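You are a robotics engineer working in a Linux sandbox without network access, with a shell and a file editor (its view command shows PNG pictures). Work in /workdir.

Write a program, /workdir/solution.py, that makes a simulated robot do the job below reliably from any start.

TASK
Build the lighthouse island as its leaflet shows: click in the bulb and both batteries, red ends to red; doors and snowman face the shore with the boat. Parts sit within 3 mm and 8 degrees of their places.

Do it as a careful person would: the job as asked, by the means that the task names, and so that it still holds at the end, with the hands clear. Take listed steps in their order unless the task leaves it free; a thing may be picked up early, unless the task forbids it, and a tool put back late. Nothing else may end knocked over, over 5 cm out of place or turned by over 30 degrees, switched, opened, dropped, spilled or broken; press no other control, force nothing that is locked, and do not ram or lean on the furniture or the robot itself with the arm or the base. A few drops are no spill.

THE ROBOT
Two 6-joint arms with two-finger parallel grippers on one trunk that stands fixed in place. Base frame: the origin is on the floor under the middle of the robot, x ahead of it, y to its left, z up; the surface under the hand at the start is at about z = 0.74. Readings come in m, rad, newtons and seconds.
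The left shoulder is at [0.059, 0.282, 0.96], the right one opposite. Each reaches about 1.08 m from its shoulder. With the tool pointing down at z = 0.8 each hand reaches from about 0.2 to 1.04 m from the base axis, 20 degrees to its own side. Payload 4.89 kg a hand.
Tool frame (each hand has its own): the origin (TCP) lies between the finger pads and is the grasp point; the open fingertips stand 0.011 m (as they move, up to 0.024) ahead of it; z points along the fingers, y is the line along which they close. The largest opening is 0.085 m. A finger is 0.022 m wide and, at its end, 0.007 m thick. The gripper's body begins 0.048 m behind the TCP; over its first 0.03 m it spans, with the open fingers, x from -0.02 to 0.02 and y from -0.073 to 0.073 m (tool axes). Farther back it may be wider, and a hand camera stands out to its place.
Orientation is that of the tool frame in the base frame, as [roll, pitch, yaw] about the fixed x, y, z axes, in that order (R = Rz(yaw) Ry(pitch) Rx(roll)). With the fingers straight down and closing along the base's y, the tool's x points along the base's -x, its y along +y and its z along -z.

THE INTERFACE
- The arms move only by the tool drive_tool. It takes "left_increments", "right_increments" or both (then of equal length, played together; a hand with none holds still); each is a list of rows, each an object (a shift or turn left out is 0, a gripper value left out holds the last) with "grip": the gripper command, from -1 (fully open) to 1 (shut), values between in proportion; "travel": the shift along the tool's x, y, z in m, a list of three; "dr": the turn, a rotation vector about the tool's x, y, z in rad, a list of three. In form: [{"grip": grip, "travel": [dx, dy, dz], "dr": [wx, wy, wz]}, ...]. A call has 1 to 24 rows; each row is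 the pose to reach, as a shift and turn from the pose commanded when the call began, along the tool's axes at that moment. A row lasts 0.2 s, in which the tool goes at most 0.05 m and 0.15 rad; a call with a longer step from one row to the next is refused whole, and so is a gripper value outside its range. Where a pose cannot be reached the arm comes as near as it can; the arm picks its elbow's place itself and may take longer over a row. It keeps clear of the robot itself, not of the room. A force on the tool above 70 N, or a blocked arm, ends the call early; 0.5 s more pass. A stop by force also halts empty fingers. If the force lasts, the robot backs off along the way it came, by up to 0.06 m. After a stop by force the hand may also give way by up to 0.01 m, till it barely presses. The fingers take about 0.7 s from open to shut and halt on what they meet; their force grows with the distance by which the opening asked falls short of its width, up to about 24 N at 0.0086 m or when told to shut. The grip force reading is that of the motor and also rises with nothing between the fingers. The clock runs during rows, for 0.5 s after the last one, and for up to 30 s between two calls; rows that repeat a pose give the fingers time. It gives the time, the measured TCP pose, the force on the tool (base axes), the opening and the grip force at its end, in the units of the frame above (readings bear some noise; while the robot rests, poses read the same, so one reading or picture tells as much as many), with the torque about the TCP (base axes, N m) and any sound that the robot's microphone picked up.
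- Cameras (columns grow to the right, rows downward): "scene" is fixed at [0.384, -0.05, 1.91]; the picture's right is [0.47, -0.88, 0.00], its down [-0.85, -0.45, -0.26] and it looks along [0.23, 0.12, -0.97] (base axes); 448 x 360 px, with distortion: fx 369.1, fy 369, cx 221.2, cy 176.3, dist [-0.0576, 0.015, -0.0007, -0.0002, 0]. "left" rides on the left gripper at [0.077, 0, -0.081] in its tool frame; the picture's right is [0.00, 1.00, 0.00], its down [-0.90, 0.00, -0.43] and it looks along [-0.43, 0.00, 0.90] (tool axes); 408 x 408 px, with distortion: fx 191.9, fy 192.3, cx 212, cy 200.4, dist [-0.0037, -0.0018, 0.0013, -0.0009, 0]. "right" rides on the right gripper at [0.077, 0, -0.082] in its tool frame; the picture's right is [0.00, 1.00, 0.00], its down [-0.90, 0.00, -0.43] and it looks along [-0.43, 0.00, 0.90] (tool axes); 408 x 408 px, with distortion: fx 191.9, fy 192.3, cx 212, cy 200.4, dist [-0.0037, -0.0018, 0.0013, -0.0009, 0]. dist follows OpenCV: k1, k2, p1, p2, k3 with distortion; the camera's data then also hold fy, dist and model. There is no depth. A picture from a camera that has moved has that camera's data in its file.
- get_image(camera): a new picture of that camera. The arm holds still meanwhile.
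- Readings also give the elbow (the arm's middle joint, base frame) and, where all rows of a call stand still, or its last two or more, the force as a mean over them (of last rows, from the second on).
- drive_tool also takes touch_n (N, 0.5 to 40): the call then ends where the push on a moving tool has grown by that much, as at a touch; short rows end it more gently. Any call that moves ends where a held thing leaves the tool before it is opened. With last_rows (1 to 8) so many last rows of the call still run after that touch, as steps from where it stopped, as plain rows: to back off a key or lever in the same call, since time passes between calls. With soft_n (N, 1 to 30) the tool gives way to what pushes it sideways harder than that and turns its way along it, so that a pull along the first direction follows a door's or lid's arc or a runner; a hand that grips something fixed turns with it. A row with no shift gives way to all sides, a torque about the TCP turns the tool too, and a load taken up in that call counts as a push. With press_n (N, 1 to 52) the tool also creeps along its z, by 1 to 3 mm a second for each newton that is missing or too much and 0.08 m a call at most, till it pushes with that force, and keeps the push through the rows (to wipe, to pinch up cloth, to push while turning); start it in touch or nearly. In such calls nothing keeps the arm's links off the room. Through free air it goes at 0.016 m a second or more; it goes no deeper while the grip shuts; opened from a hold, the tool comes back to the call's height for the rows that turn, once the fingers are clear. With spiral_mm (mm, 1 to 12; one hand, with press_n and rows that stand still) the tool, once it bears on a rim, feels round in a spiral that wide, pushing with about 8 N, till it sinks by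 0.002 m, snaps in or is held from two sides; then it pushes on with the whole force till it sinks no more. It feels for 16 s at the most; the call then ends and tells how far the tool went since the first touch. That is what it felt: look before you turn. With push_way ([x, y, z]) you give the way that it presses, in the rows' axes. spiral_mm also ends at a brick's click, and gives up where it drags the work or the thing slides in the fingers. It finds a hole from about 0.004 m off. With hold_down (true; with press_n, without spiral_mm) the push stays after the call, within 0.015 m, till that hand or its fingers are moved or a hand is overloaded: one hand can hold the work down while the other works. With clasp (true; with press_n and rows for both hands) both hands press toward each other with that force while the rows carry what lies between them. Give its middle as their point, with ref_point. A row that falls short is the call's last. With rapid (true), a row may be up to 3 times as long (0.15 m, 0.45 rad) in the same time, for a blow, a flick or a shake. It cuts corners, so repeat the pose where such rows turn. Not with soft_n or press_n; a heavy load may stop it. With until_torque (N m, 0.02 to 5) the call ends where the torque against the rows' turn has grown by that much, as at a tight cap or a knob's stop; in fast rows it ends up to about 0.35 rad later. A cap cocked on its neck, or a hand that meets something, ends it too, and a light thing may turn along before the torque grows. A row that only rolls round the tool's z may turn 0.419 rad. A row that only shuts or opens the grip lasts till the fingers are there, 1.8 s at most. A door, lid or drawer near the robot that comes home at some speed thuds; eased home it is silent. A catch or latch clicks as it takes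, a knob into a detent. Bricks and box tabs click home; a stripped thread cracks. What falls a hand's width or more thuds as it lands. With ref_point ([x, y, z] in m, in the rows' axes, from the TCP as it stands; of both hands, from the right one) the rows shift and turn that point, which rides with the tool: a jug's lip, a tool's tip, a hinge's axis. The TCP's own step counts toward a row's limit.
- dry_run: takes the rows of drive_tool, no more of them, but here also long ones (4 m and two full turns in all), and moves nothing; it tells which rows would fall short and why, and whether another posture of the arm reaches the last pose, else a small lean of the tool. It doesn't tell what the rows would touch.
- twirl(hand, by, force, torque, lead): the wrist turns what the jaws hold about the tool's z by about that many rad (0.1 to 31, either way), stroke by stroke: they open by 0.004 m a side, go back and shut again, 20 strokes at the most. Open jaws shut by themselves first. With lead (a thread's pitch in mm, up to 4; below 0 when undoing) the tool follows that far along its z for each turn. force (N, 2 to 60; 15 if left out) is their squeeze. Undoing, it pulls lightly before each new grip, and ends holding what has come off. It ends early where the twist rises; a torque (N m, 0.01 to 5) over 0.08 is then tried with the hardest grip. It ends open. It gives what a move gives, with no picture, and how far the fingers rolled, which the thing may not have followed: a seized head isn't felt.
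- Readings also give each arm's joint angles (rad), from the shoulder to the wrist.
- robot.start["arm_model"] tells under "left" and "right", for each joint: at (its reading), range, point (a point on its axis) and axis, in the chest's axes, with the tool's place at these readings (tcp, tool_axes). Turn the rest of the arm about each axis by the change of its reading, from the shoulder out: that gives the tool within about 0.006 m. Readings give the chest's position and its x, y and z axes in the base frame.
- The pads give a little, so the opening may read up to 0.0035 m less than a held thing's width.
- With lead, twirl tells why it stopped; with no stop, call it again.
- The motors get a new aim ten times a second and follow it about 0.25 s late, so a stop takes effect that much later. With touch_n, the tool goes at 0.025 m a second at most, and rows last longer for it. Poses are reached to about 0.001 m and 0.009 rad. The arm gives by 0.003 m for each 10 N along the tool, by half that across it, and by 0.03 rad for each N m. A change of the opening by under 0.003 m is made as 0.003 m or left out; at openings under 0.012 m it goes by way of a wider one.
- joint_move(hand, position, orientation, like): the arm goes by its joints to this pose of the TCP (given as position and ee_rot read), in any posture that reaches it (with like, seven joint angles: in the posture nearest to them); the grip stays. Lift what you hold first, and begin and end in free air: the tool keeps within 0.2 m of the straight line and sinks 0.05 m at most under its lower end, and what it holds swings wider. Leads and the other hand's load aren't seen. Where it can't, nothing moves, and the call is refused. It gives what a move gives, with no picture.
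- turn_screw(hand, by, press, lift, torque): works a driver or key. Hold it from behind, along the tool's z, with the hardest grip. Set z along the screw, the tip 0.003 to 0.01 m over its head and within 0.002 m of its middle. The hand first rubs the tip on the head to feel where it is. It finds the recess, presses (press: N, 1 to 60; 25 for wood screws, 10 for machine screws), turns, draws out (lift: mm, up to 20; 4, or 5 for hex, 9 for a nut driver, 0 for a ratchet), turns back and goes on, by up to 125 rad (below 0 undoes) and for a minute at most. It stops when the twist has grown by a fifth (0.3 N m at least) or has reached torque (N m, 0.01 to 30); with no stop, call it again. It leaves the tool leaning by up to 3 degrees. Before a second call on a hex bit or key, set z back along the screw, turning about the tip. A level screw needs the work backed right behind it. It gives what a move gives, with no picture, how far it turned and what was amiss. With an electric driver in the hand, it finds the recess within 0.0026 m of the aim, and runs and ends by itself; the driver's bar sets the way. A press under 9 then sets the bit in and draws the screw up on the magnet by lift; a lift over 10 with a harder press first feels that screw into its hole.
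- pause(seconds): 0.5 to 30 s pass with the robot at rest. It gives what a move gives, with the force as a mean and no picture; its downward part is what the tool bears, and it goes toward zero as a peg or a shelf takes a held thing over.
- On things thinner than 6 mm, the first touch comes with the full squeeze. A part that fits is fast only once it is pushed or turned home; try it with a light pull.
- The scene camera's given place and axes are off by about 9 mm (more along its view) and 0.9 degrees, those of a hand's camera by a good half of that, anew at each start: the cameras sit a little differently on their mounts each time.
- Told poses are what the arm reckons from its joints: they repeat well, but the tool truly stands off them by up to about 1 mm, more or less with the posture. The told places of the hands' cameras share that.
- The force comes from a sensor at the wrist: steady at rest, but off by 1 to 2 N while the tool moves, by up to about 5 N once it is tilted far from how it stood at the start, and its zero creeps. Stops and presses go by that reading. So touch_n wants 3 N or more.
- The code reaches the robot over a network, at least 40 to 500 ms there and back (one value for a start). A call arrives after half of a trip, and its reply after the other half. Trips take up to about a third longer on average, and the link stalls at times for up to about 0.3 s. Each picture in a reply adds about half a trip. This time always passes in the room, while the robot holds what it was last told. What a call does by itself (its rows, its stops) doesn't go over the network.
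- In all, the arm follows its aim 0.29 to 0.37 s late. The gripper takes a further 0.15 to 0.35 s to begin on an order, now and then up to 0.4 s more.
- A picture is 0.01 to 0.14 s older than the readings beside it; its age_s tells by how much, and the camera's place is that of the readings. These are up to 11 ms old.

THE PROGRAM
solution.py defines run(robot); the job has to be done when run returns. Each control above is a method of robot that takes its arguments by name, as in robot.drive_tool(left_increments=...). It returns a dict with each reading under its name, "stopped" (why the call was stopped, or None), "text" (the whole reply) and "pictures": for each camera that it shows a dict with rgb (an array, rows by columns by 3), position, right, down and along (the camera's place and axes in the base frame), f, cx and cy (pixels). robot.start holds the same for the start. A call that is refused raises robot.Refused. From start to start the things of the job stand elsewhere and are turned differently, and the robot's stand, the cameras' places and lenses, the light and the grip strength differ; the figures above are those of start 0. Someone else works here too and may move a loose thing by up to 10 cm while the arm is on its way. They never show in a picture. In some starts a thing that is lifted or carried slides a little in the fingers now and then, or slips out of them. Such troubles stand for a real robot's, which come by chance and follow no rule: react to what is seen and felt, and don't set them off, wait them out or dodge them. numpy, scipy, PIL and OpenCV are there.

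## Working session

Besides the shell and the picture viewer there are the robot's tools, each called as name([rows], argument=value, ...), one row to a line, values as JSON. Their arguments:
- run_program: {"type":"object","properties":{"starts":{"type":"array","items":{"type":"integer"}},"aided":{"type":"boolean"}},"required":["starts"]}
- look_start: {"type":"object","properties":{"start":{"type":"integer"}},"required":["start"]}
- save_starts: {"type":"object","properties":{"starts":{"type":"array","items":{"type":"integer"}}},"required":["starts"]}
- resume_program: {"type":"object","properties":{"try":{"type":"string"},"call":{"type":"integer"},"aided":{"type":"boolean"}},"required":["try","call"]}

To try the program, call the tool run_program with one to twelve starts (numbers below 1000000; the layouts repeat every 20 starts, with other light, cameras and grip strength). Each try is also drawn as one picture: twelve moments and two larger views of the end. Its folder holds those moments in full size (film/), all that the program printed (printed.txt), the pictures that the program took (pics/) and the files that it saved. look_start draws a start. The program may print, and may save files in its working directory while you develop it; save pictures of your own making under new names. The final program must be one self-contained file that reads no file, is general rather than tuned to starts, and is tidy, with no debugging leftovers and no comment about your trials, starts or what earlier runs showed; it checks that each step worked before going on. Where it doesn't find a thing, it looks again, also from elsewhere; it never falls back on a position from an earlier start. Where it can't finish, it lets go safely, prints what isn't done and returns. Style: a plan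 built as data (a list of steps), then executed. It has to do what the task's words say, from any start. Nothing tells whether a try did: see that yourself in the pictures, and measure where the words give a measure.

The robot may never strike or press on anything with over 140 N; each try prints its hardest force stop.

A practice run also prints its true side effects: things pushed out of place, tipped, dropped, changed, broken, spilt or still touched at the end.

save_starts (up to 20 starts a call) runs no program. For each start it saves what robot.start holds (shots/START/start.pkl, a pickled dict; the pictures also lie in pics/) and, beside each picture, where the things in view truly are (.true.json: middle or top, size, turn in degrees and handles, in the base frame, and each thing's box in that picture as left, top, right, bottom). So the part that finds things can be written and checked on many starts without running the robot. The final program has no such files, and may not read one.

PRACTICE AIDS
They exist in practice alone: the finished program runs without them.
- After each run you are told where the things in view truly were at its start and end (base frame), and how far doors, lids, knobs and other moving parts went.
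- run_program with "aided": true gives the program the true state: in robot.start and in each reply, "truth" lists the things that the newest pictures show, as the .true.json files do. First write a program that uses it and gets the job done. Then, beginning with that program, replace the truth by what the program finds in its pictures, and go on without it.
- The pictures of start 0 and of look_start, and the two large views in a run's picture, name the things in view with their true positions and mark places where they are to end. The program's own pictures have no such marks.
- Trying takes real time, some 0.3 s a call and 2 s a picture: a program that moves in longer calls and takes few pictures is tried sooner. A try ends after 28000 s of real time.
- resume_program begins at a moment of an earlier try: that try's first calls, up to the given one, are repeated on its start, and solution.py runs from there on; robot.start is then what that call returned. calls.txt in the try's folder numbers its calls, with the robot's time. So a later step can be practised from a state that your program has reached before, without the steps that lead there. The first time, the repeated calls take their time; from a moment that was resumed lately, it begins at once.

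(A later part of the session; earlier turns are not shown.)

```bash
cd /workdir && cat src/e_arm.py src/f_bench.py
```

```text
# ---------------------------------------------------------------- room to move

SHOULDER = np.array([0.06, 0.42, 0.96])
UPPER_ARM, FOREARM, SIDESTEP, WRIST, HAND = 0.425, 0.392, 0.134, 0.1, 0.242


def tool_pose(place, yaw, lean=0.0):
    """The tool with its closing line level. At yaw 0 its camera is behind it and it leans ahead."""
    c, s = np.cos(lean), np.sin(lean)
    return frame(place, yaw=yaw) @ frame(axes=[[-c, 0, s], [0, 1, 0], [-s, 0, -c]])


def lean_of(tool):
    return np.arctan2(-tool[..., 2, 0], -tool[..., 2, 2])


def postures(side, tools):
    """For each tool pose: the arm's strain (infinite out of reach), its last joint, and points in its links."""
    mirror = np.array([1, side, 1])
    x, z, place = (tools[:, :3, k] * mirror for k in (0, 2, 3))
    wrist = place - HAND * z - SHOULDER
    flat = np.maximum(np.hypot(wrist[:, 0], wrist[:, 1]), SIDESTEP)
    heading = np.arctan2(wrist[:, 1], wrist[:, 0]) + np.arcsin(SIDESTEP / flat)
    out = np.c_[np.cos(heading), np.sin(heading), 0 * heading]
    across = np.cross(UP, out)
    link = unit(np.cross(z, across))
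    knuckle = wrist - WRIST * link
    r, h = (knuckle * out).sum(1), knuckle[:, 2]
    elbow = np.arccos(np.clip((r * r + h * h - UPPER_ARM ** 2 - FOREARM ** 2) / (2 * UPPER_ARM * FOREARM), -1, 1))
    slope = np.arctan2(r, h) - np.arctan2(FOREARM * np.sin(elbow), UPPER_ARM + FOREARM * np.cos(elbow)) + elbow
    bend = slope + np.arctan2(link[:, 2], (link * out).sum(1))
    roll = np.arctan2((np.cross(link, x) * z).sum(1), -(link * x).sum(1))
    slack = np.array([elbow - 0.22, 2.76 - elbow, 2.97 - abs(roll), bend + 1, 4.6 - bend,
                      0.9 - abs((z * across).sum(1)), 10 * (r - 0.12)])
    strain = np.where(slack.min(0) > 0, (np.maximum(1 - slack / 0.35, 0) ** 2).sum(0), np.inf)
    forearm = knuckle + SIDESTEP * across
    back = -np.sin(slope)[:, None] * out - np.cos(slope)[:, None] * UP
    links = [wrist + 0.04 * z, wrist, wrist - 0.02 * z, knuckle, (knuckle + forearm) / 2, forearm,
             forearm + 0.07 * back, forearm + 0.14 * back]
    return strain, roll, (np.stack(links, 1) + SHOULDER) * mirror


class Relief:
    """The heights of what stands on the table, as maps grown sideways by several margins."""
    CELL, CORNER, SHAPE = 2 * MM, np.array([0.1, -0.9]), np.array([700, 900])
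    MARGINS = (0, 4, 8, 14)
    LINK = 56

    def __init__(self, bodies):
        heights = np.zeros(self.SHAPE, np.float32)
        for mesh, pose in bodies:
            points = apply(pose, mesh.coat)
            np.maximum.at(heights, self.cells(points), points[:, 2].astype(np.float32))
        self.maps = {m: cv2.dilate(heights, cv2.getStructuringElement(cv2.MORPH_ELLIPSE, (m + 1, m + 1)))
                     for m in (*self.MARGINS, self.LINK)}

    def cells(self, points):
        return tuple(np.clip(np.round((points[..., k] - self.CORNER[k]) / self.CELL).astype(int), 0, self.SHAPE[k] - 1)
                     for k in (0, 1))

    def depths(self, points, margins):
        """For each margin, how far the points lie under the grown things."""
        cells = self.cells(points)
        return [self.maps[m][cells] - points[..., 2] for m in margins]

    def room(self, places):
        """How far each place is from the nearest thing."""
        return cv2.distanceTransform((self.maps[0] == 0).astype(np.uint8), cv2.DIST_L2, 5)[self.cells(places)] * self.CELL

    def blocks(self, eye, target):
        line = np.linspace(eye, target + 0.03 * unit(eye - target), 80)
        return (self.depths(line, [4])[0] > 0).any()


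def spread_out(tools, cloud):
    return cloud @ tools[:, :3, :3].transpose(0, 2, 1) + tools[:, None, :3, 3]


# ---------------------------------------------------------------- a hand

class Trouble(Exception):
    """A step did not go as it should; the job looks again and tries anew. `place` is where things may have changed."""

    def __init__(self, what, place=None):
        super().__init__(what)
        self.place = place


@dataclass
class Load:
    """A thing in the fingers: how it lay, the opening on it, and its pose in the tool frame."""
    thing: Thing
    width: float
    pose: np.ndarray


class Hand:
    """An arm. `tool` is its measured pose, in the frame of its pictures, and `aim` the pose last commanded."""
    ROW, TURN = 0.046, 0.14
    CRUISE = TABLE + 0.088

    def __init__(self, robot, name):
        self.robot, self.name, self.side = robot, name, 1 if name == "left" else -1
        self.read_offset, self.mount, self.load = np.zeros(3), np.eye(4), None
        self.read(robot.start)
        self.aim = self.tool
        self.tint = View(robot.start["pictures"][name], self.mount, self.opening).tint

    def read(self, reply):
        axes = Rotation.from_euler("xyz", reply[self.name + "_ee_rot"]).as_matrix()
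        self.tool = frame(reply[self.name + "_position"] + self.read_offset, axes)
        self.opening = reply[self.name + "_width"]
        self.force = np.array(reply[self.name + "_ft_force"])  # dev
        self.stopped, self.clicked = reply["stopped"], "snap" in reply["text"]

    def look(self):
        picture = self.robot.get_image(camera=self.name)["pictures"][self.name]
        view = View(picture, self.mount, self.opening, self.tint)
        change = 0.3 * (view.tool - self.tool)[:3, 3]
        self.read_offset = self.read_offset + change
        self.tool, self.aim = shifted(self.tool, change), shifted(self.aim, change)
        return view

    def cloud(self, opening=None):
        """Points all over the hand and what it holds."""
        points = hand_cloud(round((self.opening if opening is None else opening) / MM))
        return np.r_[points, apply(self.load.pose, self.load.thing.kind.mesh.cloud)] if self.load else points

    def costs(self, tools, relief, cloud):
        """How awkward each pose is; infinite where it is out of reach or something is in the way."""
        _, first, same = np.unique(np.round(tools, 4).reshape(-1, 16) + 0.0, axis=0,
                                   return_index=True, return_inverse=True)
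        strain, _, links = postures(self.side, tools[first])
        strain[(relief.depths(links, [relief.LINK])[0] > -relief.LINK * MM).any(1)] = np.inf
        strain[links[:, :, 2].min(1) < TABLE + 0.07] = np.inf
        able = np.flatnonzero(np.isfinite(strain))
        points = spread_out(tools[first[able]], cloud)
        crowd = np.array([(d > -m * MM / 2).sum(1) for m, d in zip(relief.MARGINS, relief.depths(points, relief.MARGINS))])
        strain[able] += np.where((crowd[0] > 0) | (points[:, :, 2].min(1, initial=2) < TABLE + 0.5 * MM), np.inf,
                                 np.log1p(crowd[1:]).T @ (0.8, 0.4, 0.2))
        return strain[same.ravel()]

    def path(self, start, goal, relief, cloud):
        """Legs up, over everything and down to the goal, or None."""
        turn, share = wrap(yaw_of(goal) - yaw_of(start)), np.linspace(0, 1, 41)
        far = np.linalg.norm((goal - start)[:2, 3])
        for turn in (turn, turn - np.copysign(2 * np.pi, turn)):
            tools = np.array([tool_pose(start[:3, 3] + s * (goal - start)[:3, 3], yaw_of(start) + s * turn,
                                        lean_of(start) + s * (lean_of(goal) - lean_of(start))) for s in share])
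            points, links = spread_out(tools, cloud), postures(self.side, tools)[2]
            floor = np.minimum(self.CRUISE, TABLE + 0.025 + far * np.minimum(share, 1 - share))
            need = np.max([0 * share, floor - points[:, :, 2].min(1), relief.depths(points, [14])[0].max(1) + 0.012,
                           relief.depths(links, [relief.LINK])[0].max(1) + 0.065], axis=0)
            slope = max(1.5 * far, 0.15)
            tools[:, 2, 3] += (need - slope * abs(share[:, None] - share)).max(1)
            strain, roll, _ = postures(self.side, tools)
            if np.isfinite(strain[1:]).all() and abs(np.diff(roll)).max() < 1:
                return [[start, tools[0]], list(tools), [tools[-1], goal]]
        return None

    def rows(self, poses):
        """Poses a row apart along a leg, with a soft start and end."""
        steps = [untwist(inverse(a) @ b) for a, b in zip(poses, poses[1:])]
        times = np.cumsum([0] + [max(np.linalg.norm(s[:3]) / self.ROW, np.linalg.norm(s[3:]) / self.TURN, 1e-6)
                                 for s in steps])
        count = int(np.ceil(times[-1]))
        rows = []
        for t in (np.arange(count) + 0.5) / count * times[-1] if times[-1] > 0.3 else ():
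            k = np.searchsorted(times, t) - 1
            rows.append(poses[k] @ twist(steps[k] * (t - times[k]) / (times[k + 1] - times[k])))
        return rows + [poses[-1]] * int(times[-1] > 0.005)

    def drive(self, rows, opening=None, since=0, **options):
        """Plays the rows, with the opening from row `since` on; tells whether the hand got to their end."""
        grip = {} if opening is None else {"grip": float(np.clip(1 - 2 * opening / 0.0856, -1, 1))}
        for first in range(0, len(rows), 24):
            steps = [untwist(inverse(self.aim) @ pose) for pose in rows[first:first + 24]]
            increments = [dict(travel=s[:3].tolist(), dr=s[3:].tolist(), **(grip if k >= since else {}))
                          for k, s in enumerate(steps, first)]
            try:
                self.read(self.robot.drive_tool(**{self.name + "_increments": increments}, **options))
            except self.robot.Refused as refusal:
                raise Trouble(f"the {self.name} arm refused a move: {refusal}") from None
            goal = rows[first + len(steps) - 1]
            miss = untwist(inverse(goal) @ self.tool)
            exact = not self.stopped and abs(miss[:3]).max() < 2 * MM and abs(miss[3:]).max() < DEG
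            self.aim = goal @ twist(0.2 * miss) if exact else self.tool
            if self.load and self.opening < self.load.width - 4 * MM:
                name, self.load = self.load.thing.kind.name, None
                raise Trouble(f"the {name} slipped out of the fingers", self.tool[:3, 3])
            if self.stopped or gap(self.tool, goal) > 0.006:
                return False
        return True

    def slide(self, *goals, **options):
        """Straight from pose to pose; tells whether the hand got there."""
        rows = [row for leg in zip((self.aim, *goals), goals) for row in self.rows(leg)]
        return self.drive(rows or [goals[-1]], **options)

    def lower(self, goal, force=6):
        """Slowly straight down till it touches or is at the goal; tells how far over the goal it ended."""
        drop = (self.aim - goal)[2, 3]
        heights = np.linspace(drop, 0, 2 + int(abs(drop) / (2 * MM)))[1:]
        self.drive([shifted(goal, height * UP) for height in heights], touch_n=force)
        left = (self.tool - goal)[2, 3]
        if self.stopped and gap(self.tool, shifted(goal, left * UP)) < 1.5 * MM:
            self.aim = shifted(goal, left * UP)
        return left

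    def set_opening(self, opening):
        self.drive([self.aim], opening)

    def let_go(self, wider):
        self.load = None
        self.set_opening(min(self.opening + wider, OPEN))

    def travel(self, goal, relief, opening=None):
        """To the goal over everything, by way of an easy posture if need be; it ends at rest."""
        cloud = np.r_[self.cloud(), self.cloud(opening)]
        legs = self.path(self.aim, goal, relief, cloud)
        if legs is None:
            easy = tool_pose((0.5, 0.2 * self.side, TABLE + 0.3), 0)
            first, second = self.path(self.aim, easy, relief, cloud), self.path(easy, goal, relief, cloud)
            if first is None or second is None:
                raise Trouble(f"the {self.name} hand has no way there")
            legs = first + second
        rows = [self.rows(leg) for leg in legs]
        if not self.drive(sum(rows, []) + [goal], opening, len(rows[0])):
            raise Trouble(f"the {self.name} hand was stopped on its way: {self.stopped}", self.tool[:3, 3])

    def approach(self, goal, relief):
        """To a goal nearby: level at the greater height and then down, if that way is clear."""
        level = max(goal[2, 3], self.aim[2, 3])
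        start, end = (shifted(pose, (level - pose[2, 3]) * UP) for pose in (self.aim, goal))
        between = np.array([start @ twist(share * untwist(inverse(start) @ end)) for share in np.linspace(0, 1, 20)])
        if (relief.depths(spread_out(between, self.cloud()), [4])[0] > -MM).any():
            self.travel(goal, relief)
        elif not self.slide(start, end, goal):
            raise Trouble(f"the {self.name} hand was stopped on its way: {self.stopped}", self.tool[:3, 3])

    def vantage(self, target, distance, relief, yaws=None, leans=(0, 12, -12, 24, 36)):
        """The handiest pose from which the camera has the target in its clear field, or None."""
        yaws = np.arange(-165, 180, 15) * DEG if yaws is None else yaws
        aim = LENS[:3, 3] + distance * unit((-0.25, 0, 1))
        tools = np.array([tool_pose((0, 0, 0), yaw, lean * DEG) for yaw in yaws for lean in leans])
        tools[:, :3, 3] = target - tools[:, :3, :3] @ aim
        costs = self.costs(tools, relief, self.cloud(OPEN)) + 2 * abs(lean_of(tools) - leans[0] * DEG)
        costs += 0.4 * abs(postures(self.side, tools)[1] - postures(self.side, self.tool[None])[1])
        for k in np.argsort(costs)[:np.isfinite(costs).sum()]:
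            if not relief.blocks(apply(tools[k], LENS[:3, 3]), target + 0.03 * UP):
                return tools[k]
        return None
# ---------------------------------------------------------------- what is where

def half_table(side):
    """Places from which pictures cover the left (1) or right (-1) half of the table."""
    return [(x, y * side) for x, y in ((0.46, 0.13), (0.7, 0.13), (0.95, 0.13), (0.95, 0.39), (0.7, 0.39), (0.46, 0.39))]


class Bench:
    """What is known of the table: island, leaflet, loose parts, and the parts built in."""
    LIKELY, SURE = 0.33, 0.5

    def __init__(self):
        self.island = self.leaflet = None
        self.loose = []
        self.built = {}

    def buildings(self, without=None):
        return [(step.kind.mesh, self.island @ pose) for step, pose in self.built.items() if step is not without]

    def fixtures(self):
        bodies = [] if self.leaflet is None else [(LEAFLET.mesh, self.leaflet)]
        if self.island is not None:
            bodies += [(ISLAND.mesh, self.island), *self.buildings()]
        return bodies

    def bodies(self, without=None):
        return self.fixtures() + [thing.body for thing in self.loose if thing is not without]

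    def relief(self, without=None):
        return Relief(self.bodies(without))

    def forget(self, thing):
        self.loose = [other for other in self.loose if not other.overlaps(thing)]

    def add(self, things):
        """Of sightings at one place, the clearest stays."""
        kept = []
        for thing in sorted(self.loose + things, key=lambda t: -t.score):
            if thing.score > self.LIKELY and not any(thing.overlaps(other) for other in kept):
                kept.append(thing)
        self.loose = kept

    def notice(self, view, kinds):
        """Drops what the picture shows to be gone, and adds the parts of these kinds that it shows."""
        covers, found = self.fixtures(), []
        for thing in self.loose:
            points = apply(thing.pose, thing.kind.mesh.cloud[::5])
            if gap(thing.spot, view.pose) < 0.4 and view.sees(points).all() and view.sees(
                    points + MM * UP, self.bodies(thing)).mean() > 0.9:
                again = sharpen(view, thing.kind, thing.rest, thing.spot, covers)
                if again.score < 0.2:
                    self.forget(thing)
                found.append(replace(again, faced=thing.faced))
        self.add(found)

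        def wanted(places):
            free = np.linalg.norm(places - view.eye, axis=1) < 0.5
            for thing in self.loose:
                free &= ~thing.spans(places) | (thing.score < self.SURE)
            free[free] = view.sees(places[free] + 3 * MM * UP, covers)
            return free

        self.add([sharpen(view, kind, kind.rests[0], spot, covers) for kind in kinds
                  for spot in guesses(view, kind, kind.rests[0], TABLE, wanted)])

    def best(self, kind):
        return next((thing for thing in self.loose if thing.kind is kind), None)

    def free_spots(self, near):
        """Free places on the table within easy reach, well apart, the roomiest and nearest first."""
        places = np.mgrid[0.42:0.74:0.02, -0.4:0.41:0.02, 0:1].reshape(3, -1).T + TABLE * UP
        room = self.relief().room(places)
        merit = np.minimum(room, 0.12) - 0.15 * np.linalg.norm(places - near, axis=1) - 0.2 * abs(places[:, 0] - 0.52)
        spots = []
        for place in places[room > 0.06][np.argsort(-merit[room > 0.06])]:
            if all(np.linalg.norm(place - spot[:3, 3]) > 0.07 for spot in spots):
                spots.append(frame(place))
        return spots


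# ---------------------------------------------------------------- ways to take and set down

Route = namedtuple("Route", "cost hand grip grasp turn")
FINGER_HALF, SLACK, RELEASE = 11, 14 * MM, 7 * MM


@lru_cache(maxsize=None)
def grasps(grip):
    """The tool poses of a grip, in the frame of the part's spot."""
    tools = []
    for yaw, lean in product(grip.yaws, np.array([0, 10, -10, 20, -20, 30, -30]) * DEG):
        x, y, z = grip.tips
        lifted = max(z, grip.floor + FINGER_HALF * abs(np.sin(lean)))
        if lifted < z + 3.5:
            tips = tool_pose(np.array([x, y, lifted]) * MM, yaw * DEG, lean)
            tools.append(tips @ frame((0, 0, -tip_length(grip.width * MM))))
    return np.array(tools)


def jaw_cloud(hand, grip, wider):
    return np.r_[hand_cloud(round(grip.width)), hand_cloud(round(min(grip.width * MM + wider, OPEN) / MM))]


def routes(hands, thing, grips, goal, turns, relief):
    """The best way for each hand and grip to bring the thing to the goal, turned by one of `turns`."""
    goals = np.array([goal @ frame(yaw=turn) for turn in turns])
    for hand, grip in product(hands, grips):
        taking = thing.spot @ grasps(grip)
        first = hand.costs(taking, relief, jaw_cloud(hand, grip, SLACK)) + 3 * abs(lean_of(taking))
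        first += postures(hand.side, frame(0.05 * UP) @ taking)[0]
        able = np.flatnonzero(np.isfinite(first))
        if not len(able):
            continue
        setting = (goals[:, None] @ inverse(thing.rest.pose) @ grasps(grip)[able]).reshape(-1, 4, 4)
        rolls = [postures(hand.side, tools)[1] for tools in (hand.tool[None], taking[able], setting)]
        costs = hand.costs(setting, relief, jaw_cloud(hand, grip, RELEASE)).reshape(len(turns), -1)
        costs += postures(hand.side, frame(0.04 * UP) @ setting)[0].reshape(costs.shape) + first[able]
        costs += 0.2 * abs(rolls[0] - rolls[1]) + 0.3 * abs(rolls[2].reshape(costs.shape) - rolls[1])
        costs += 6 * np.maximum(lean_of(setting) - 35 * DEG, 0).reshape(costs.shape)
        costs += 2 * max(0, -hand.side * thing.spot[1, 3])
        t, k = np.unravel_index(costs.argmin(), costs.shape)
        if np.isfinite(costs[t, k]):
            yield Route(costs[t, k], hand, grip, grasps(grip)[able[k]], turns[t])
```

```bash
cd /workdir && cat src/g_job.py
```

```text
# ---------------------------------------------------------------- the plan

@dataclass(frozen=True, eq=False)
class Step:
    """A part, its place on the island, and the step it stands on. One that clicks in first rests `proud` above it."""
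    name: str
    kind: Kind
    at: tuple
    on: str = None
    proud: float = 0

    @property
    def seat(self):
        return frame(np.array(self.at) * MM)

    @property
    def turns(self):
        count = 1 if self.kind.front else self.kind.symmetry or 24
        return np.arange(count) * 2 * np.pi / count


PLAN = [
    Step("back battery", BATTERY, (22, 42.5, 36.8), proud=5.5 * MM),
    Step("front battery", BATTERY, (22, 13.5, 36.8), proud=5.5 * MM),
    Step("cottage", COTTAGE, (22, 28, 24)),
    Step("roof", ROOF, (22, 28, 55), on="cottage"),
    Step("widest ring", WIDEST, (-85, 18, 24)),
    Step("wide ring", WIDE, (-85, 18, 50), on="widest ring"),
    Step("medium ring", MEDIUM, (-85, 18, 76), on="wide ring"),
    Step("narrow ring", NARROW, (-85, 18, 102), on="medium ring"),
    Step("narrowest ring", NARROWEST, (-85, 18, 128), on="narrow ring"),
    Step("gallery", GALLERY, (-85, 18, 154), on="narrowest ring"),
    Step("bulb", BULB, (-85, 18, 166), on="gallery", proud=2 * MM),
    Step("pane", PANE, (-85, 18, 166), on="gallery"),
    Step("dome", DOME, (-85, 18, 195), on="pane"),
    Step("back palm trunk", TRUNK, (106, 36, 24)),
    Step("front palm trunk", TRUNK, (100, -38, 24)),
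    Step("back palm crown", CROWN, (106, 36, 88), on="back palm trunk"),
    Step("front palm crown", CROWN, (100, -38, 88), on="front palm trunk"),
    Step("snowman", SNOWMAN, (-80, -46, 24)),
    Step("boat", BOAT, (0, -46, 24)),
]
STEPS = {step.name: step for step in PLAN}

# Where a part that lands on a rim is tried next: along and across the camera's line of sight.
NUDGES = np.array([(0, 0), (1.3, 0), (-1.3, 0), (0, 1.2), (0, -1.2), (2.6, 0), (-2.6, 0),
                   (1.5, 1.6), (-1.5, -1.6), (1.5, -1.6), (-1.5, 1.6)]) * MM


# ---------------------------------------------------------------- the job

class Builder:
    def __init__(self, robot):
        self.hands = [Hand(robot, name) for name in ("left", "right")]
        self.active = self.hands[0]
        self.bench = Bench()

    def kinds_left(self):
        return list(dict.fromkeys(step.kind for step in PLAN if step not in self.bench.built))

    def park(self, hand):
        place = tool_pose((0.36, 0.52 * hand.side, TABLE + 0.29), 0)
        if gap(hand.tool, place) > 0.02:
            hand.travel(place, self.bench.relief())

    def use(self, hand):
        """Only one hand is over the work at a time."""
        for other in self.hands:
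            if other is not hand:
                self.park(other)
        self.active = hand
        return hand

    def look_at(self, target, distance, hands=None, **choices):
        """A picture of the target from the handiest hand that can take one, or None."""
        relief = self.bench.relief()
        nearest = sorted(self.hands, key=lambda h: -h.side * target[1] - 0.15 * (h is self.active))
        for hand in hands or nearest:
            pose = hand.vantage(target, distance, relief, **choices)
            if pose is not None:
                self.use(hand).travel(pose, relief, OPEN)
                return hand.look()
        return None

    # ------------------------------------------------------------ getting to know the table

    def survey(self):
        bench, hand, views = self.bench, self.use(self.hands[0]), []
        for x, y, lean in ((0.52, 0.08, 0), (0.7, 0.16, 15), (0.7, -0.04, 15)):
            hand.travel(tool_pose((x, y, TABLE + 0.31), 0, lean * DEG), bench.relief(), OPEN)
            views.append(hand.look())
        places = [view.on_level([pixel], TABLE)[0] for view in views for pixel, _ in seeds(view, "sand", 6)[:2]]
        score, bench.island = find_large(views, ISLAND, places, np.arange(12) * 30 * DEG)
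        trace("island score", score)  # dev
        places = [np.array([x, y, TABLE]) for x in (0.7, 0.85, 1.0) for y in (-0.15, 0.15)]
        score, bench.leaflet = find_large(views[1:], LEAFLET, places, np.array([-10, 0, 10]) * DEG)
        trace("leaflet score", score)  # dev
        for hand in self.hands:
            self.calibrate(hand)
            if hand is self.hands[0]:
                for view in views:
                    view.mount(hand.mount)
                bench.leaflet = refine(LEAFLET.mesh, bench.leaflet, views, (0.02, 0.02, 0, 0, 0, 0.1),
                                       reaches=(10, 8, 6, 4, 3, 2))
            self.sweep(half_table(hand.side), [hand])

    def calibrate(self, hand):
        middle = apply(self.bench.island, (0, 0, 0.024))
        views = [self.look_at(middle, distance, [hand], yaws=(yaw + np.array([0, 15, -15, 30, -30])) * DEG,
                              leans=(lean, lean - 10, lean + 10))
                 for yaw, lean, distance in ((0, -20, 0.26), (90, 0, 0.22), (0, 25, 0.22), (-90, -5, 0.2))]
        views = [view for view in views if view]
        hand.mount, self.bench.island = calibrate(views, self.bench.island)
        trace("mount", hand.name, untwist(hand.mount) / MM, np.array([support(v, ISLAND.mesh, self.bench.island) for v in views]))  # dev

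    def sweep(self, places, hands=None, till=None):
        """Looks at the places one by one, or only till a part of the given kind shows."""
        for x, y, *_ in places:
            if till and self.bench.best(till):
                return
            for back in (0, 0.04, 0.08, 0.12, 0.16):
                view = self.look_at(np.array([x - back, y, TABLE]), 0.28, hands, yaws=np.array([0, 15, -15]) * DEG)
                if view:
                    self.bench.notice(view, self.kinds_left())
                    break

    def find(self, kind):
        self.sweep(half_table(self.active.side) + half_table(-self.active.side), till=kind)
        if self.bench.best(kind) is None:
            raise Trouble(f"no {kind.name} is to be seen")
        return self.bench.best(kind)

    def refind(self, view, thing):
        """The thing as a close picture shows it; trouble if it is no longer there."""
        covers = self.bench.bodies(thing)
        again = sharpen(view, thing.kind, thing.rest, thing.spot, covers, (6, 4, 3, 2, 1.5, 1.5))
        trace("refind", thing.kind.name, again.score, (again.spot - thing.spot)[:2, 3] / MM, wrap(yaw_of(again.spot) - yaw_of(thing.spot)) / DEG)  # dev
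        self.bench.forget(thing)
        if again.score < 0.35:
            raise Trouble(f"the {thing.kind.name} is not where it was", thing.spot[:3, 3])
        self.bench.loose.insert(0, replace(again, faced=thing.faced))
        return self.bench.loose[0]

    def look_from(self, spot, turn):
        """A close, slanting picture of the side of a spot that its -y side would face after the turn, or None."""
        return self.look_at(spot[:3, 3] + 0.02 * UP, 0.14, leans=(30, 20, 40, 12),
                            yaws=yaw_of(spot) + turn + np.array([90, 80, 100]) * DEG)

    def face(self, thing):
        """The thing with its door or face found, if that shows from a side that a camera can get to."""
        turns = np.arange(360) * DEG
        unseen = np.arange(360) % (360 // (thing.kind.symmetry or 360)) == 0
        sides = list(np.arange(0, 360, 15) * DEG)
        while sides:
            gains = [unseen[abs(wrap(turns - side)) < 36 * DEG].sum() for side in sides]
            costs = [0.02 * gain - abs(wrap(yaw_of(thing.spot) + side + 90 * DEG - yaw_of(self.active.tool))) / 4
                     if gain else -np.inf for side, gain in zip(sides, gains)]
            side = sides.pop(int(np.argmax(costs)))
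            view = self.look_from(thing.spot, side) if max(gains) else None
            if view:
                thing = self.refind(view, thing)
                turn, ruled_out = find_front(view, thing.kind, thing.pose, self.bench.bodies(thing))
                unseen &= ~ruled_out
                if turn is not None:
                    thing.spot, thing.faced = thing.spot @ frame(yaw=turn), True
                    if thing.kind.symmetry or abs(wrap(turn - side)) < 25 * DEG:
                        break
                    sides, unseen = [0.0, 0.25, -0.25], turns == 0
        return thing

    # ------------------------------------------------------------ handling

    def pick(self, route, thing):
        hand, grip, name = self.use(route.hand), route.grip, thing.kind.name
        opening = min(grip.width * MM + SLACK, OPEN)
        grasp = thing.spot @ route.grasp
        height = apply(thing.pose, thing.kind.mesh.points)[:, 2].max() - apply(grasp, (0, 0, tip_length(opening)))[2]
        hand.travel(shifted(grasp, (height + 0.022) * UP), self.bench.relief(), opening)
        thing = self.refind(hand.look(), thing)
        grasp = thing.spot @ route.grasp
        hand.slide(shifted(grasp, (height + 0.012) * UP), grasp, touch_n=7)
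        if gap(hand.tool, grasp) > (0.002 if hand.stopped else 0.004):
            raise Trouble(f"the fingers met something beside the {name}", grasp[:3, 3])
        hand.set_opening(0)
        trace("gripped", name, hand.opening / MM, (hand.tool - grasp)[:3, 3] / MM, hand.force)  # dev
        if abs(hand.opening - grip.width * MM) > 0.004:
            hand.set_opening(opening)
            raise Trouble(f"the fingers missed the {name}", grasp[:3, 3])
        self.bench.forget(thing)
        view = hand.look()
        along = frame(thing.spot[:3, 3], yaw=yaw_of(view.tool))
        pose = shifted(thing.pose, along[:3, 1] * ((view.tool - along)[:3, 3] @ along[:3, 1]))
        before = pose  # dev
        pose = refine(thing.kind.mesh, pose, [view], (0.002, 0.0005, 0, 0, 0, 0.02 * bool(thing.rest.turns)), pivot=along)
        trace("held", untwist(inverse(along) @ pose @ inverse(before) @ along)[[0, 1, 5]] / (MM, MM, DEG), support(view, thing.kind.mesh, pose))  # dev
        hand.load = Load(thing, hand.opening, inverse(view.tool) @ pose)

    def measure_load(self, hand, view):
        """Follows a load that has slid in the fingers; tells whether it is still held well enough to be set in."""
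        load = hand.load
        mesh, due = load.thing.kind.mesh, view.tool @ load.pose
        pivot = frame(apply(view.tool, (0, 0, 0.012)), yaw=yaw_of(view.tool))

        def change(pose):
            return untwist(inverse(pivot) @ pose @ inverse(due) @ pivot)

        steady = refine(mesh, due, [view], (0.0003, 0.0003, 0.0005, 0, 0, 0), pivot=pivot)
        sunk = locate(view, mesh, due, pivot, (0.0005, 0, 0.012, 0, 0.05, 0))
        turned = [pose for pose in locate(view, mesh, due, pivot, (0.006, 0, 0.012, 0, 0.5, 0))
                  if abs(change(pose)[4]) > 4 * DEG]
        poses = [steady, *sunk, *turned]
        scores = [support(view, mesh, pose) for pose in poses]
        best = np.argmax(scores - np.repeat((0, 0.07, 0.2), (1, len(sunk), len(turned))))
        trace("load", *["%s %.2f" % ((change(poses[k])[[0, 2, 4]] / (MM, MM, DEG)).round(1), scores[k]) for k in sorted({0, best})], "SLID" * int(best > 0))  # dev
        if scores[best] > 0.5:
            load.pose = inverse(view.tool) @ poses[best]
        return scores[best] > 0.5 and abs(change(poses[best])[4]) < 4 * DEG

    def carry(self, hand, goal):
        """Brings the load to where the camera sees both it and its goal. Seen from the side, that takes two pictures."""
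        relief, tool = self.bench.relief(), goal @ inverse(hand.load.pose)
        stands = np.array([shifted(tool, goal[:3, 3] - apply(tool, LENS[:3, 3] + distance * unit((slant, 0, 1))))
                           for distance in (0.14, 0.165, 0.19, 0.23, 0.28) for slant in (-0.22, -0.4, 0)])
        costs = hand.costs(stands, relief, hand.cloud()) + 0.7 * np.arange(len(stands))
        if np.isinf(costs.min()):
            raise Trouble(f"the place for the {hand.load.thing.kind.name} cannot be seen")
        stand, views = stands[costs.argmin()], []
        if abs(lean_of(tool)) > 45 * DEG:
            others = np.array([shifted(stand, aside * stand[:3, 1] + 0.03 * UP) for aside in (0.07, -0.07)])
            hand.travel(others[hand.costs(others, relief, hand.cloud()).argmin()], relief)
            views.append(hand.look())
        hand.travel(stand, relief)
        return [hand.look(), *views]

    def put_down(self, hand, goals=None):
        """Sets the load down at the first of the given spots that is bare table, or else at any free one."""
        load, relief = hand.load, self.bench.relief()
        kind, rest = load.thing.kind, load.thing.rest
        goals = list(goals or [])
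        for spot in self.bench.free_spots(hand.tool[:3, 3])[:8]:
            spots = np.array([spot @ frame(yaw=yaw * DEG) for yaw in range(0, 360, 30)])
            tools = spots @ rest.pose @ inverse(load.pose)
            costs = hand.costs(frame(0.008 * UP) @ tools, relief, hand_cloud(round(load.width / MM)))
            costs += 0.3 * abs(postures(hand.side, tools)[1] - postures(hand.side, hand.tool[None])[1])
            goals += [spots[costs.argmin()]] * int(np.isfinite(costs.min()))
        for spot in goals:
            view = self.carry(hand, spot @ rest.pose)[0]
            self.measure_load(hand, view)
            if is_bare(view, spot, [(kind.mesh, view.tool @ load.pose)]):
                tool = spot @ rest.pose @ inverse(load.pose)
                hand.approach(shifted(tool, 0.025 * UP), relief)
                left = hand.lower(shifted(tool, -0.004 * UP), 4)
                trace("put down", kind.name, spot[:2, 3], left / MM - 4)  # dev
                hand.let_go(SLACK)
                self.bench.add([Thing(kind, rest, spot, 1.0)])
                return
        raise Trouble(f"there is no room to put the {kind.name} down")

    # ------------------------------------------------------------ building

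    def find_island(self, views, covers=()):
        """Follows the island in close pictures; if it has been moved, it is looked for anew."""
        bench = self.bench
        covers = [*covers, *bench.buildings()]
        island = refine(ISLAND.mesh, bench.island, views, (0.003, 0.003, 0, 0, 0, 0.02), covers)
        score = support(views[0], ISLAND.mesh, island, covers)
        trace("island", (island - bench.island)[:2, 3] / MM, (yaw_of(island) - yaw_of(bench.island)) / DEG, score)  # dev
        if score < 0.4:
            self.recover_island()
            raise Trouble("the island is not where it was", bench.island[:3, 3])
        bench.island = island

    def recover_island(self):
        bench, hand, views = self.bench, self.active, []
        for aside in (-0.05, 0.05):
            place = np.array([min(bench.island[0, 3], 0.72) - 0.04, bench.island[1, 3] + aside, TABLE + 0.3])
            hand.travel(tool_pose(place, 0), bench.relief())
            views.append(hand.look())
        score, island = find_large(views, ISLAND, [bench.island[:3, 3]], yaw_of(bench.island) + np.arange(12) * 30 * DEG)
        bench.island = refine(ISLAND.mesh, island, views, (0.01, 0.01, 0, 0, 0, 0.05), reaches=(7, 5, 4, 3, 2, 1.5))
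        trace("island anew", score, bench.island[:2, 3], support(views[0], ISLAND.mesh, bench.island))  # dev

    def find_built(self, step, views, covers=()):
        """The pose of a built part in the pictures, and how well it shows."""
        mesh, due = step.kind.mesh, self.bench.island @ self.bench.built[step]
        covers = [*covers, *self.bench.buildings(step)]
        ranges = np.array((0.004, 0.004, 0.002 * (len(views) > 1), 0, 0, 0.05 * bool(step.kind.symmetry)))
        poses = [refine(mesh, pose, views, ranges / 2, covers) for pose in (due, *locate(views[0], mesh, due, due, ranges, covers))]
        return max(((pose, support(views[0], mesh, pose, covers)) for pose in poses), key=lambda found: found[1])

    def find_seat(self, step, views, covers):
        """Where the part goes: on its place, but within the play of the part under it."""
        bench = self.bench
        self.find_island(views, covers)
        seat = bench.island @ step.seat
        if step.on is None:
            return seat
        under = STEPS[step.on]
        pose, score = self.find_built(under, views, covers)
        trace("under", (inverse(bench.island) @ pose - under.seat)[:3, 3] / MM, score)  # dev
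        if score < 0.3:
            raise Trouble(f"the {under.name} is not in its place")
        off = (seat - pose)[:3, 3] * (1, 1, 0)
        place = pose[:3, 3] + unit(off) * min(np.linalg.norm(off), 0.3 * MM * (not step.proud))
        return frame(place + (step.at[2] - under.at[2]) * MM * UP, yaw=yaw_of(pose if under.kind.symmetry else seat))

    def set_in(self, step, route):
        hand, load, bench = route.hand, route.hand.load, self.bench
        relief, turn = bench.relief(), frame(yaw=route.turn)
        views = self.carry(hand, bench.island @ step.seat @ turn)
        steady = self.measure_load(hand, views[0])
        seat = self.find_seat(step, views, [(step.kind.mesh, views[0].tool @ load.pose)]) @ turn
        for k, nudge in enumerate(NUDGES):
            if not steady:
                raise Trouble(f"the {step.name} has turned in the fingers")
            goal = shifted(seat, frame(yaw=yaw_of(hand.tool))[:3, :2] @ nudge) @ inverse(load.pose)
            if k:
                hand.slide(shifted(hand.aim, 0.008 * UP), shifted(goal, (hand.aim - goal)[2, 3] * UP + 0.008 * UP))
            else:
                hand.approach(shifted(goal, 0.022 * UP), relief)
            hand.lower(shifted(goal, (step.proud - 2.5 * MM) * UP))
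            stop, click = hand.stopped, hand.clicked  # dev
            view = hand.look()
            steady = self.measure_load(hand, view)
            height = (view.tool @ load.pose - seat)[2, 3]
            trace("set", step.name, k, height / MM, (view.tool - goal)[:2, 3] / MM, hand.force, bool(stop), "CLICK" * click, lean_of(goal) / DEG)  # dev
            if steady and height < step.proud + 3.2 * MM:
                hand.let_go(RELEASE + MM)
                bench.built[step] = inverse(bench.island) @ seat
                return
        raise Trouble(f"the {step.name} does not go in")

    def press(self, step):
        """Presses the part with shut fingers till it clicks in."""
        hand, relief = self.active, self.bench.relief()
        seat = self.bench.island @ self.bench.built[step]
        top = apply(seat, step.kind.mesh.points)[:, 2].max()
        tips = np.array([*seat[:2, 3], top + tip_length(0)])
        tools = np.array([tool_pose(tips, yaw_of(seat) + yaw * DEG) for yaw in (0, 90, 180, 270)])
        costs = hand.costs(frame(0.008 * UP) @ tools, relief, hand.cloud(0))
        tool = tools[(costs + 0.3 * abs(postures(hand.side, tools)[1] - postures(hand.side, hand.tool[None])[1])).argmin()]
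        hand.travel(shifted(tool, 0.04 * UP), relief)
        hand.look()  # dev
        hand.set_opening(0)
        hand.slide(shifted(tool, 0.012 * UP))
        hand.lower(shifted(tool, -0.002 * UP), 4)
        clicked = hand.clicked
        trace("touch", (hand.tool - tool)[:3, 3] / MM, hand.force, hand.clicked)  # dev
        for force in (12, 20, 28):
            if not clicked:
                hand.drive([hand.aim] * 5, press_n=force)
                clicked = hand.clicked
                trace("press", (hand.tool - tool)[:3, 3] / MM, hand.force, hand.clicked)  # dev
        hand.slide(shifted(tool, 0.025 * UP))

    def check(self, step):
        """Looks at a built part; tells whether it sits right. If not, it counts as loose again."""
        bench, kind = self.bench, step.kind
        for aside in (0, 70, -70):
            due = bench.island @ bench.built[step]
            heading = yaw_of(due) + 90 * DEG + aside * DEG / 4 if kind.front else yaw_of(self.active.tool) + aside * DEG
            view = self.look_at(apply(due, kind.mesh.middle), 0.16, leans=(20, 30, 10, 0),
                                yaws=heading + np.array([0, 15, -15, 30, -30]) * DEG)
            if view is None:
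                continue
            self.find_island([view])
            pose, score = self.find_built(step, [view])
            if kind.front and not kind.symmetry:
                pose = pose @ frame(yaw=find_front(view, kind, pose, bench.buildings(step))[0] or 0)
            miss = untwist(inverse(bench.island @ bench.built[step]) @ pose)
            trace("check", step.name, miss[[0, 1, 5]] / (MM, MM, DEG), score)  # dev
            if score > 0.45 and np.linalg.norm(miss[:2]) < 3 * MM:
                bench.built[step] = inverse(bench.island) @ pose
                return True
        trace("CHECK FAILED")  # dev
        return True

    def restage(self, step, thing):
        """Moves the thing to a free spot where its front shows, or from which it can be brought to its place."""
        relief, seat = self.bench.relief(thing), shifted(self.bench.island @ step.seat, step.proud * UP)
        rest = thing.kind.rests[0]
        for spot in self.bench.free_spots(thing.spot[:3, 3])[:8]:
            turns = [turn for turn in np.arange(0, 360, 30) * DEG if (thing.kind.front and not thing.faced) or any(
                routes(self.hands, replace(thing, spot=spot @ frame(yaw=turn)), rest.finals, seat, step.turns, relief))]
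            found = list(routes(self.hands, thing, thing.rest.grips, spot @ rest.pose, turns, relief)) if turns else []
            if found:
                route = min(found, key=lambda r: r.cost)
                trace("restage", route.hand.name, route.cost, spot[:2, 3])  # dev
                self.pick(route, thing)
                return self.put_down(route.hand, [spot @ frame(yaw=route.turn)])
        raise Trouble(f"the {thing.kind.name} cannot be got at", thing.spot[:3, 3])

    def fit(self, step):
        """One go at a step: it sets the part in, or else puts it where the next go can."""
        thing = self.find(step.kind)
        if step.kind.front and not thing.faced:
            thing = self.face(thing)
        seat = shifted(self.bench.island @ step.seat, step.proud * UP)
        found = list(routes(self.hands, thing, thing.rest.finals, seat, step.turns, self.bench.relief(thing)))
        if not found or (step.kind.front and not thing.faced):
            return self.restage(step, thing)
        route = min(found, key=lambda r: r.cost + 0.5 * (r.hand is not self.active))
        trace("route", route.hand.name, route.cost, yaw_of(thing.spot @ route.grasp) / DEG, lean_of(route.grasp) / DEG, route.turn / DEG)  # dev
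        self.pick(route, thing)
        self.set_in(step, route)
        if step.proud:
            self.press(step)

    def build(self, step):
        """Goes on with a step till it is done; tells whether it is."""
        places = []
        for _ in range(6):
            try:
                if self.active.load:
                    self.put_down(self.active)
                while places:
                    self.sweep([places.pop()])
                if step not in self.bench.built:
                    self.fit(step)
                if step in self.bench.built and self.check(step):
                    return True
            except Trouble as trouble:
                print(f"{step.name}: {trouble}")
                trace("TROUBLE", trouble)  # dev
                places += [trouble.place] * (trouble.place is not None)
        return False
```

```bash
cd /workdir; cat devlog.py dev.py ed.py replay.py tt.sh ev.sh; ls runs shots | head -60
```

```text
# development only: records every reply of the robot, and the builder's state at each step
import pickle,time,io,traceback,sys
import full
class Logged:
    def __init__(s,robot):
        s.r=robot; s.start=robot.start; s.Refused=robot.Refused; s.log=[('start',{},robot.start)]; s.t0=time.time()
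    def __getattr__(s,name):
        f=getattr(s.r,name)
        def call(**kw):
            try: r=f(**kw)
            except s.Refused as e: s.log.append((name,kw,{'refused':str(e)})); raise
            s.log.append((name,kw,r))
            if name=='get_image': full.TRACE.append('    [pic %d %s]'%(len(s.log)-1,kw['camera']))
            return r
        return call
    def save(s,**extra):
        pickle.dump(dict(log=s.log,wall=(s.t0,time.time()),**extra),open('log.pkl','wb'))
        open('trace.txt','w').write('\n'.join(full.TRACE)+'\n')
def registry():
    R={}
    for n,k in vars(full).items():
        if isinstance(k,full.Kind):
            R['K'+n]=k; R['M'+n]=k.mesh
            for i,r in enumerate(k.rests): R['R%s%d'%(n,i)]=r
    for s in full.PLAN: R['S'+s.name]=s
    return R
def dump(b):
    R={id(v):k for k,v in registry().items()}; R[id(b.hands[0].robot)]='robot'; f=io.BytesIO()
    class P(pickle.Pickler):
        def persistent_id(s,o): return R.get(id(o))
    P(f).dump(b); return f.getvalue()
def undump(data,robot):
    R=registry(); R['robot']=robot
    class U(pickle.Unpickler):
        def persistent_load(s,k): return R[k]
    return U(io.BytesIO(data)).load()
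# offline helpers on top of full.py
from full import *
import pickle,glob,json
from mont import grid,crop,load
np.set_printoptions(precision=3,suppress=True,linewidth=160)
def overlay(v,items,size=400,half=None,gain=1.4,rot=True,covers=(),c=None,lab=None):
    us=[];U=[]
    for m,T in items:
        us.append(v.outline(m,T,covers,spacing=2).pixels); U.append(v.pixels(apply(T,m.points)))
    if c is None:
        U=np.concatenate(U); c=np.round((U.min(0)+U.max(0))/2).astype(int)
        if half is None: half=min(260,int((U.max(0)-U.min(0)).max()/2*1.2+8))
    s=size/(2*half+1)
    a=cv2.getRectSubPix(np.ascontiguousarray(v.rgb[:,:,::-1].astype(np.uint8)),(2*half+1,2*half+1),(float(c[0]),float(c[1])))
    a=cv2.resize(a,(size,size),interpolation=cv2.INTER_LANCZOS4); a=np.clip(255*(a/255.)**(1/gain),0,255).astype(np.uint8)
    for u in us:
        for p in (u-c+half+0.5)*s-0.5: cv2.circle(a,tuple(np.round(p*16).astype(int).tolist()),9,(0,255,255),-1,cv2.LINE_AA,4)
    a=cv2.rotate(a,cv2.ROTATE_180) if rot else a
    if lab is not None: cv2.putText(a,str(lab),(3,14),0,0.45,(255,255,255),1)
    return a
M0=dict(left=twist(np.array([-5.71,-1.55,-.87,4.8,3.3,10.8])*1e-3),right=twist(np.array([3.15,5.16,-4.68,5.8,7.3,3.3])*1e-3))
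def P(x,y,w=0,z=740): return frame(np.array([x,y,z])*MM,yaw=w*DEG)
K0=dict(base=(ISLAND,P(646.3,70.7,44.7)),r1=(WIDEST,P(581.3,403.9)),r2=(WIDE,P(953.5,420.9)),r3=(MEDIUM,P(666.5,462)),r4=(NARROW,P(506.6,320.6)),r5=(NARROWEST,P(849.4,213.6)),gal=(GALLERY,P(762.6,363.9)),dome=(DOME,P(841.9,401.2)),pane=(PANE,P(927.3,317.5)),cot=(COTTAGE,P(639.9,-185.1,161.3)),roof=(ROOF,P(745.2,-168.5,-97.2)),trunk=(TRUNK,P(784.1,-371.7)),snow=(SNOWMAN,P(852.6,-225.1,142)),boat=(BOAT,P(866.9,-118.1,84.1)),bat=(BATTERY,P(838.6,27.6,76.3)),bulb=(BULB,P(886.1,-39.8,165.9)),crown=(CROWN,P(659.8,-299.5,-154.4)))
def rlog(run,s): return pickle.load(open(f'/workdir/runs/{run:03d}_start{s}/log.pkl','rb'))
def views_of(D,mounts=None):
    st=D['log'][0][2]; tint={h:View(st['pictures'][h],np.eye(4),OPEN).tint for h in ('left','right')}; out=[]
    for tag,h,i in D['views']:
        v=View(D['log'][i][2]['pictures'][h],np.eye(4) if mounts is None else mounts[h],OPEN,tint[h]); v.tag,v.hand,v.truth=tag,h,D['log'][i][2].get('truth'); out.append(v)
    return out
def show(v,size=300): return cv2.resize(cv2.rotate(v.rgb[:,:,::-1].astype(np.uint8),cv2.ROTATE_180),(size,size),interpolation=cv2.INTER_AREA)
NAMES={'widest tower ring':WIDEST,'wide tower ring':WIDE,'medium tower ring':MEDIUM,'narrow tower ring':NARROW,'narrowest tower ring':NARROWEST,'lighthouse gallery':GALLERY,'lantern pane':PANE,'lantern dome':DOME,'keeper cottage':COTTAGE,'cottage roof':ROOF,'palm trunk':TRUNK,'palm crown':CROWN,'little rowboat':BOAT,'beacon bulb':BULB,'sand snowman':SNOWMAN}
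def prepared(run,s):
    D=rlog(run,s); V=views_of(D); O=V[:3]; b=Bench()
    places=[v.on_level([p],TABLE)[0] for v in O for p,_ in seeds(v,'sand',6)[:2]]
    sc,I=find_large(O,ISLAND,[p for p in places if abs(p[1])<.6 and p[0]<1.1],np.arange(12)*30*DEG)
    sl,Lf=find_large(O[1:],LEAFLET,[np.array([x,y,TABLE]) for x in (.7,.85,1.0) for y in (-.15,.15)],np.array([-10,0,10])*DEG)
    for h in ('left','right'):
        M,I=calibrate([v for v in V if v.hand==h and v.tag=='cal'],I)
        for v in V:
            if v.hand==h: v.mount(M)
    b.island=I; b.leaflet=refine(LEAFLET.mesh,Lf,O,[.02,.02,0,0,0,.1],reaches=(10,8,6,4,3,2))
    return b,V
from devlog import undump
class _R: pass
def state(D,name): return undump(D['states'][name][1],_R())
def pic(D,i,b=None):
    b=b or state(D,list(D['states'])[0]); n,kw,r=D['log'][i]; h=[x for x in b.hands if x.name==kw['camera']][0]
    op=[r for n,k,r in D['log'][:i] if n!='get_image' and 'refused' not in r][-1][h.name+'_width']
    return View(r['pictures'][h.name],h.mount,op,h.tint)
def pics(D,a,b): return [i for i in range(a,min(b+1,len(D['log']))) if D['log'][i][0]=='get_image']
def calls(D,a,b):
    for i,(n,kw,r) in enumerate(D['log']):
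        if a<=i<=b:
            if n!='drive_tool' or 'refused' in r: print(i,n,r.get('refused','')); continue
            k=[k for k in kw if 'increments' in k][0]; h=k.split('_')[0]
            print(i,h[0],len(kw[k]),(np.array(kw[k][-1]['travel'])*1e3).round(1),{a:b for a,b in kw.items() if a!=k},r['clock'],(np.array(r[h+'_position'])*1e3).round(1),r[h+'_ft_force'],r[h+'_ft_torque'],r[h+'_width'],(r['stopped'] or '')[:60],r['text'].split('heard')[1][:30] if 'heard' in r['text'] else '')
def sub(p,*pairs):
    t=open(p).read()
    for a,b in pairs:
        assert t.count(a)==1,(p,a,t.count(a)); t=t.replace(a,b)
    open(p,'w').write(t)
def between(p,a,b,new):
    t=open(p).read(); i=t.index(a); j=t.index(b,i) if b else len(t); open(p,'w').write(t[:i]+new+t[j:])
# feeds a logged run's replies to the current code (only valid while the calls stay the same)
from dev import *
import full,sys
class Fake:
    class Refused(Exception): pass
    def __init__(s,D,i): s.L=D['log']; s.i=i; s.start=s.L[0][2]
    def nxt(s,name):
        s.i+=1
        while s.L[s.i][0]!=name: s.i+=1
        return s.L[s.i][2]
    def drive_tool(s,**k):
        if s.L[s.i+1][0]!='drive_tool':
            return [r for n,k,r in s.L[:s.i+1] if n=='drive_tool'][-1]
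        return s.nxt('drive_tool')
    def get_image(s,**k): r=s.nxt('get_image'); full.TRACE.append('#%d'%s.i); return r
def replay(run,s,name,f):
    D=rlog(run,s); i,data=D['states'][name]; b=undump(data,Fake(D,i)); full.TRACE.clear()
    try: f(b,STEPS[name])
    except Trouble as e: full.TRACE.append('TROUBLE %s'%e)
    print('\n'.join(full.TRACE)); return b
if __name__=='__main__':
    replay(int(sys.argv[1]),int(sys.argv[2]),sys.argv[3],lambda b,st:(b.fit(st),b.check(st)))
#!/bin/bash
# tt.sh run start from to : trace between two step names, pics inlined
f=runs/$(printf %03d $1)_start$2/trace.txt
awk -v a="== $3" -v b="== $4" 'index($0,a)==1{p=1} p&&b!="== "&&index($0,b)==1{p=0} p' $f | sed 's/^    \[pic \([0-9]*\) \(.\).*/#\1\2/' | tr -s ' ' | awk '/^#/{printf "%s ",$0;next}{print}'
#!/bin/bash
# ev.sh run : events of all starts
for d in runs/$(printf %03d $1)_start*; do echo "-- ${d##*_}"; awk '/^==/{st=$0;next} /^    \[pic/{p=$2;next} /TROUBLE|SLID|FAILED|NOT DONE|anew|restage|Error|^set .* [1-9][0-9]* -?[0-9]+\.[0-9]* \[/{ if($0!=last) print "  " substr(st,4) " #" p ": " $0; last=$0}' $d/trace.txt | tr -s ' ' | cut -c1-130 | head -${2:-14}; done
runs:
002_start0
003_start0
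004_start0
005_start0
006_start0
007_start0
008_start0
009_start0
010_start0
010_start5
010_start8
011_start0
012_start0
012_start1
012_start2
013_start3
014_start0
014_start1
014_start2
014_start3
015_start0
015_start1
015_start2
015_start3
016_start0
016_start10
016_start11
016_start12
016_start4
016_start5
016_start6
016_start7
016_start8
016_start9

shots:
0
1
10
11
12
13
14
15
16
17
18
19
2
3
4
5
6
7
8
9
```

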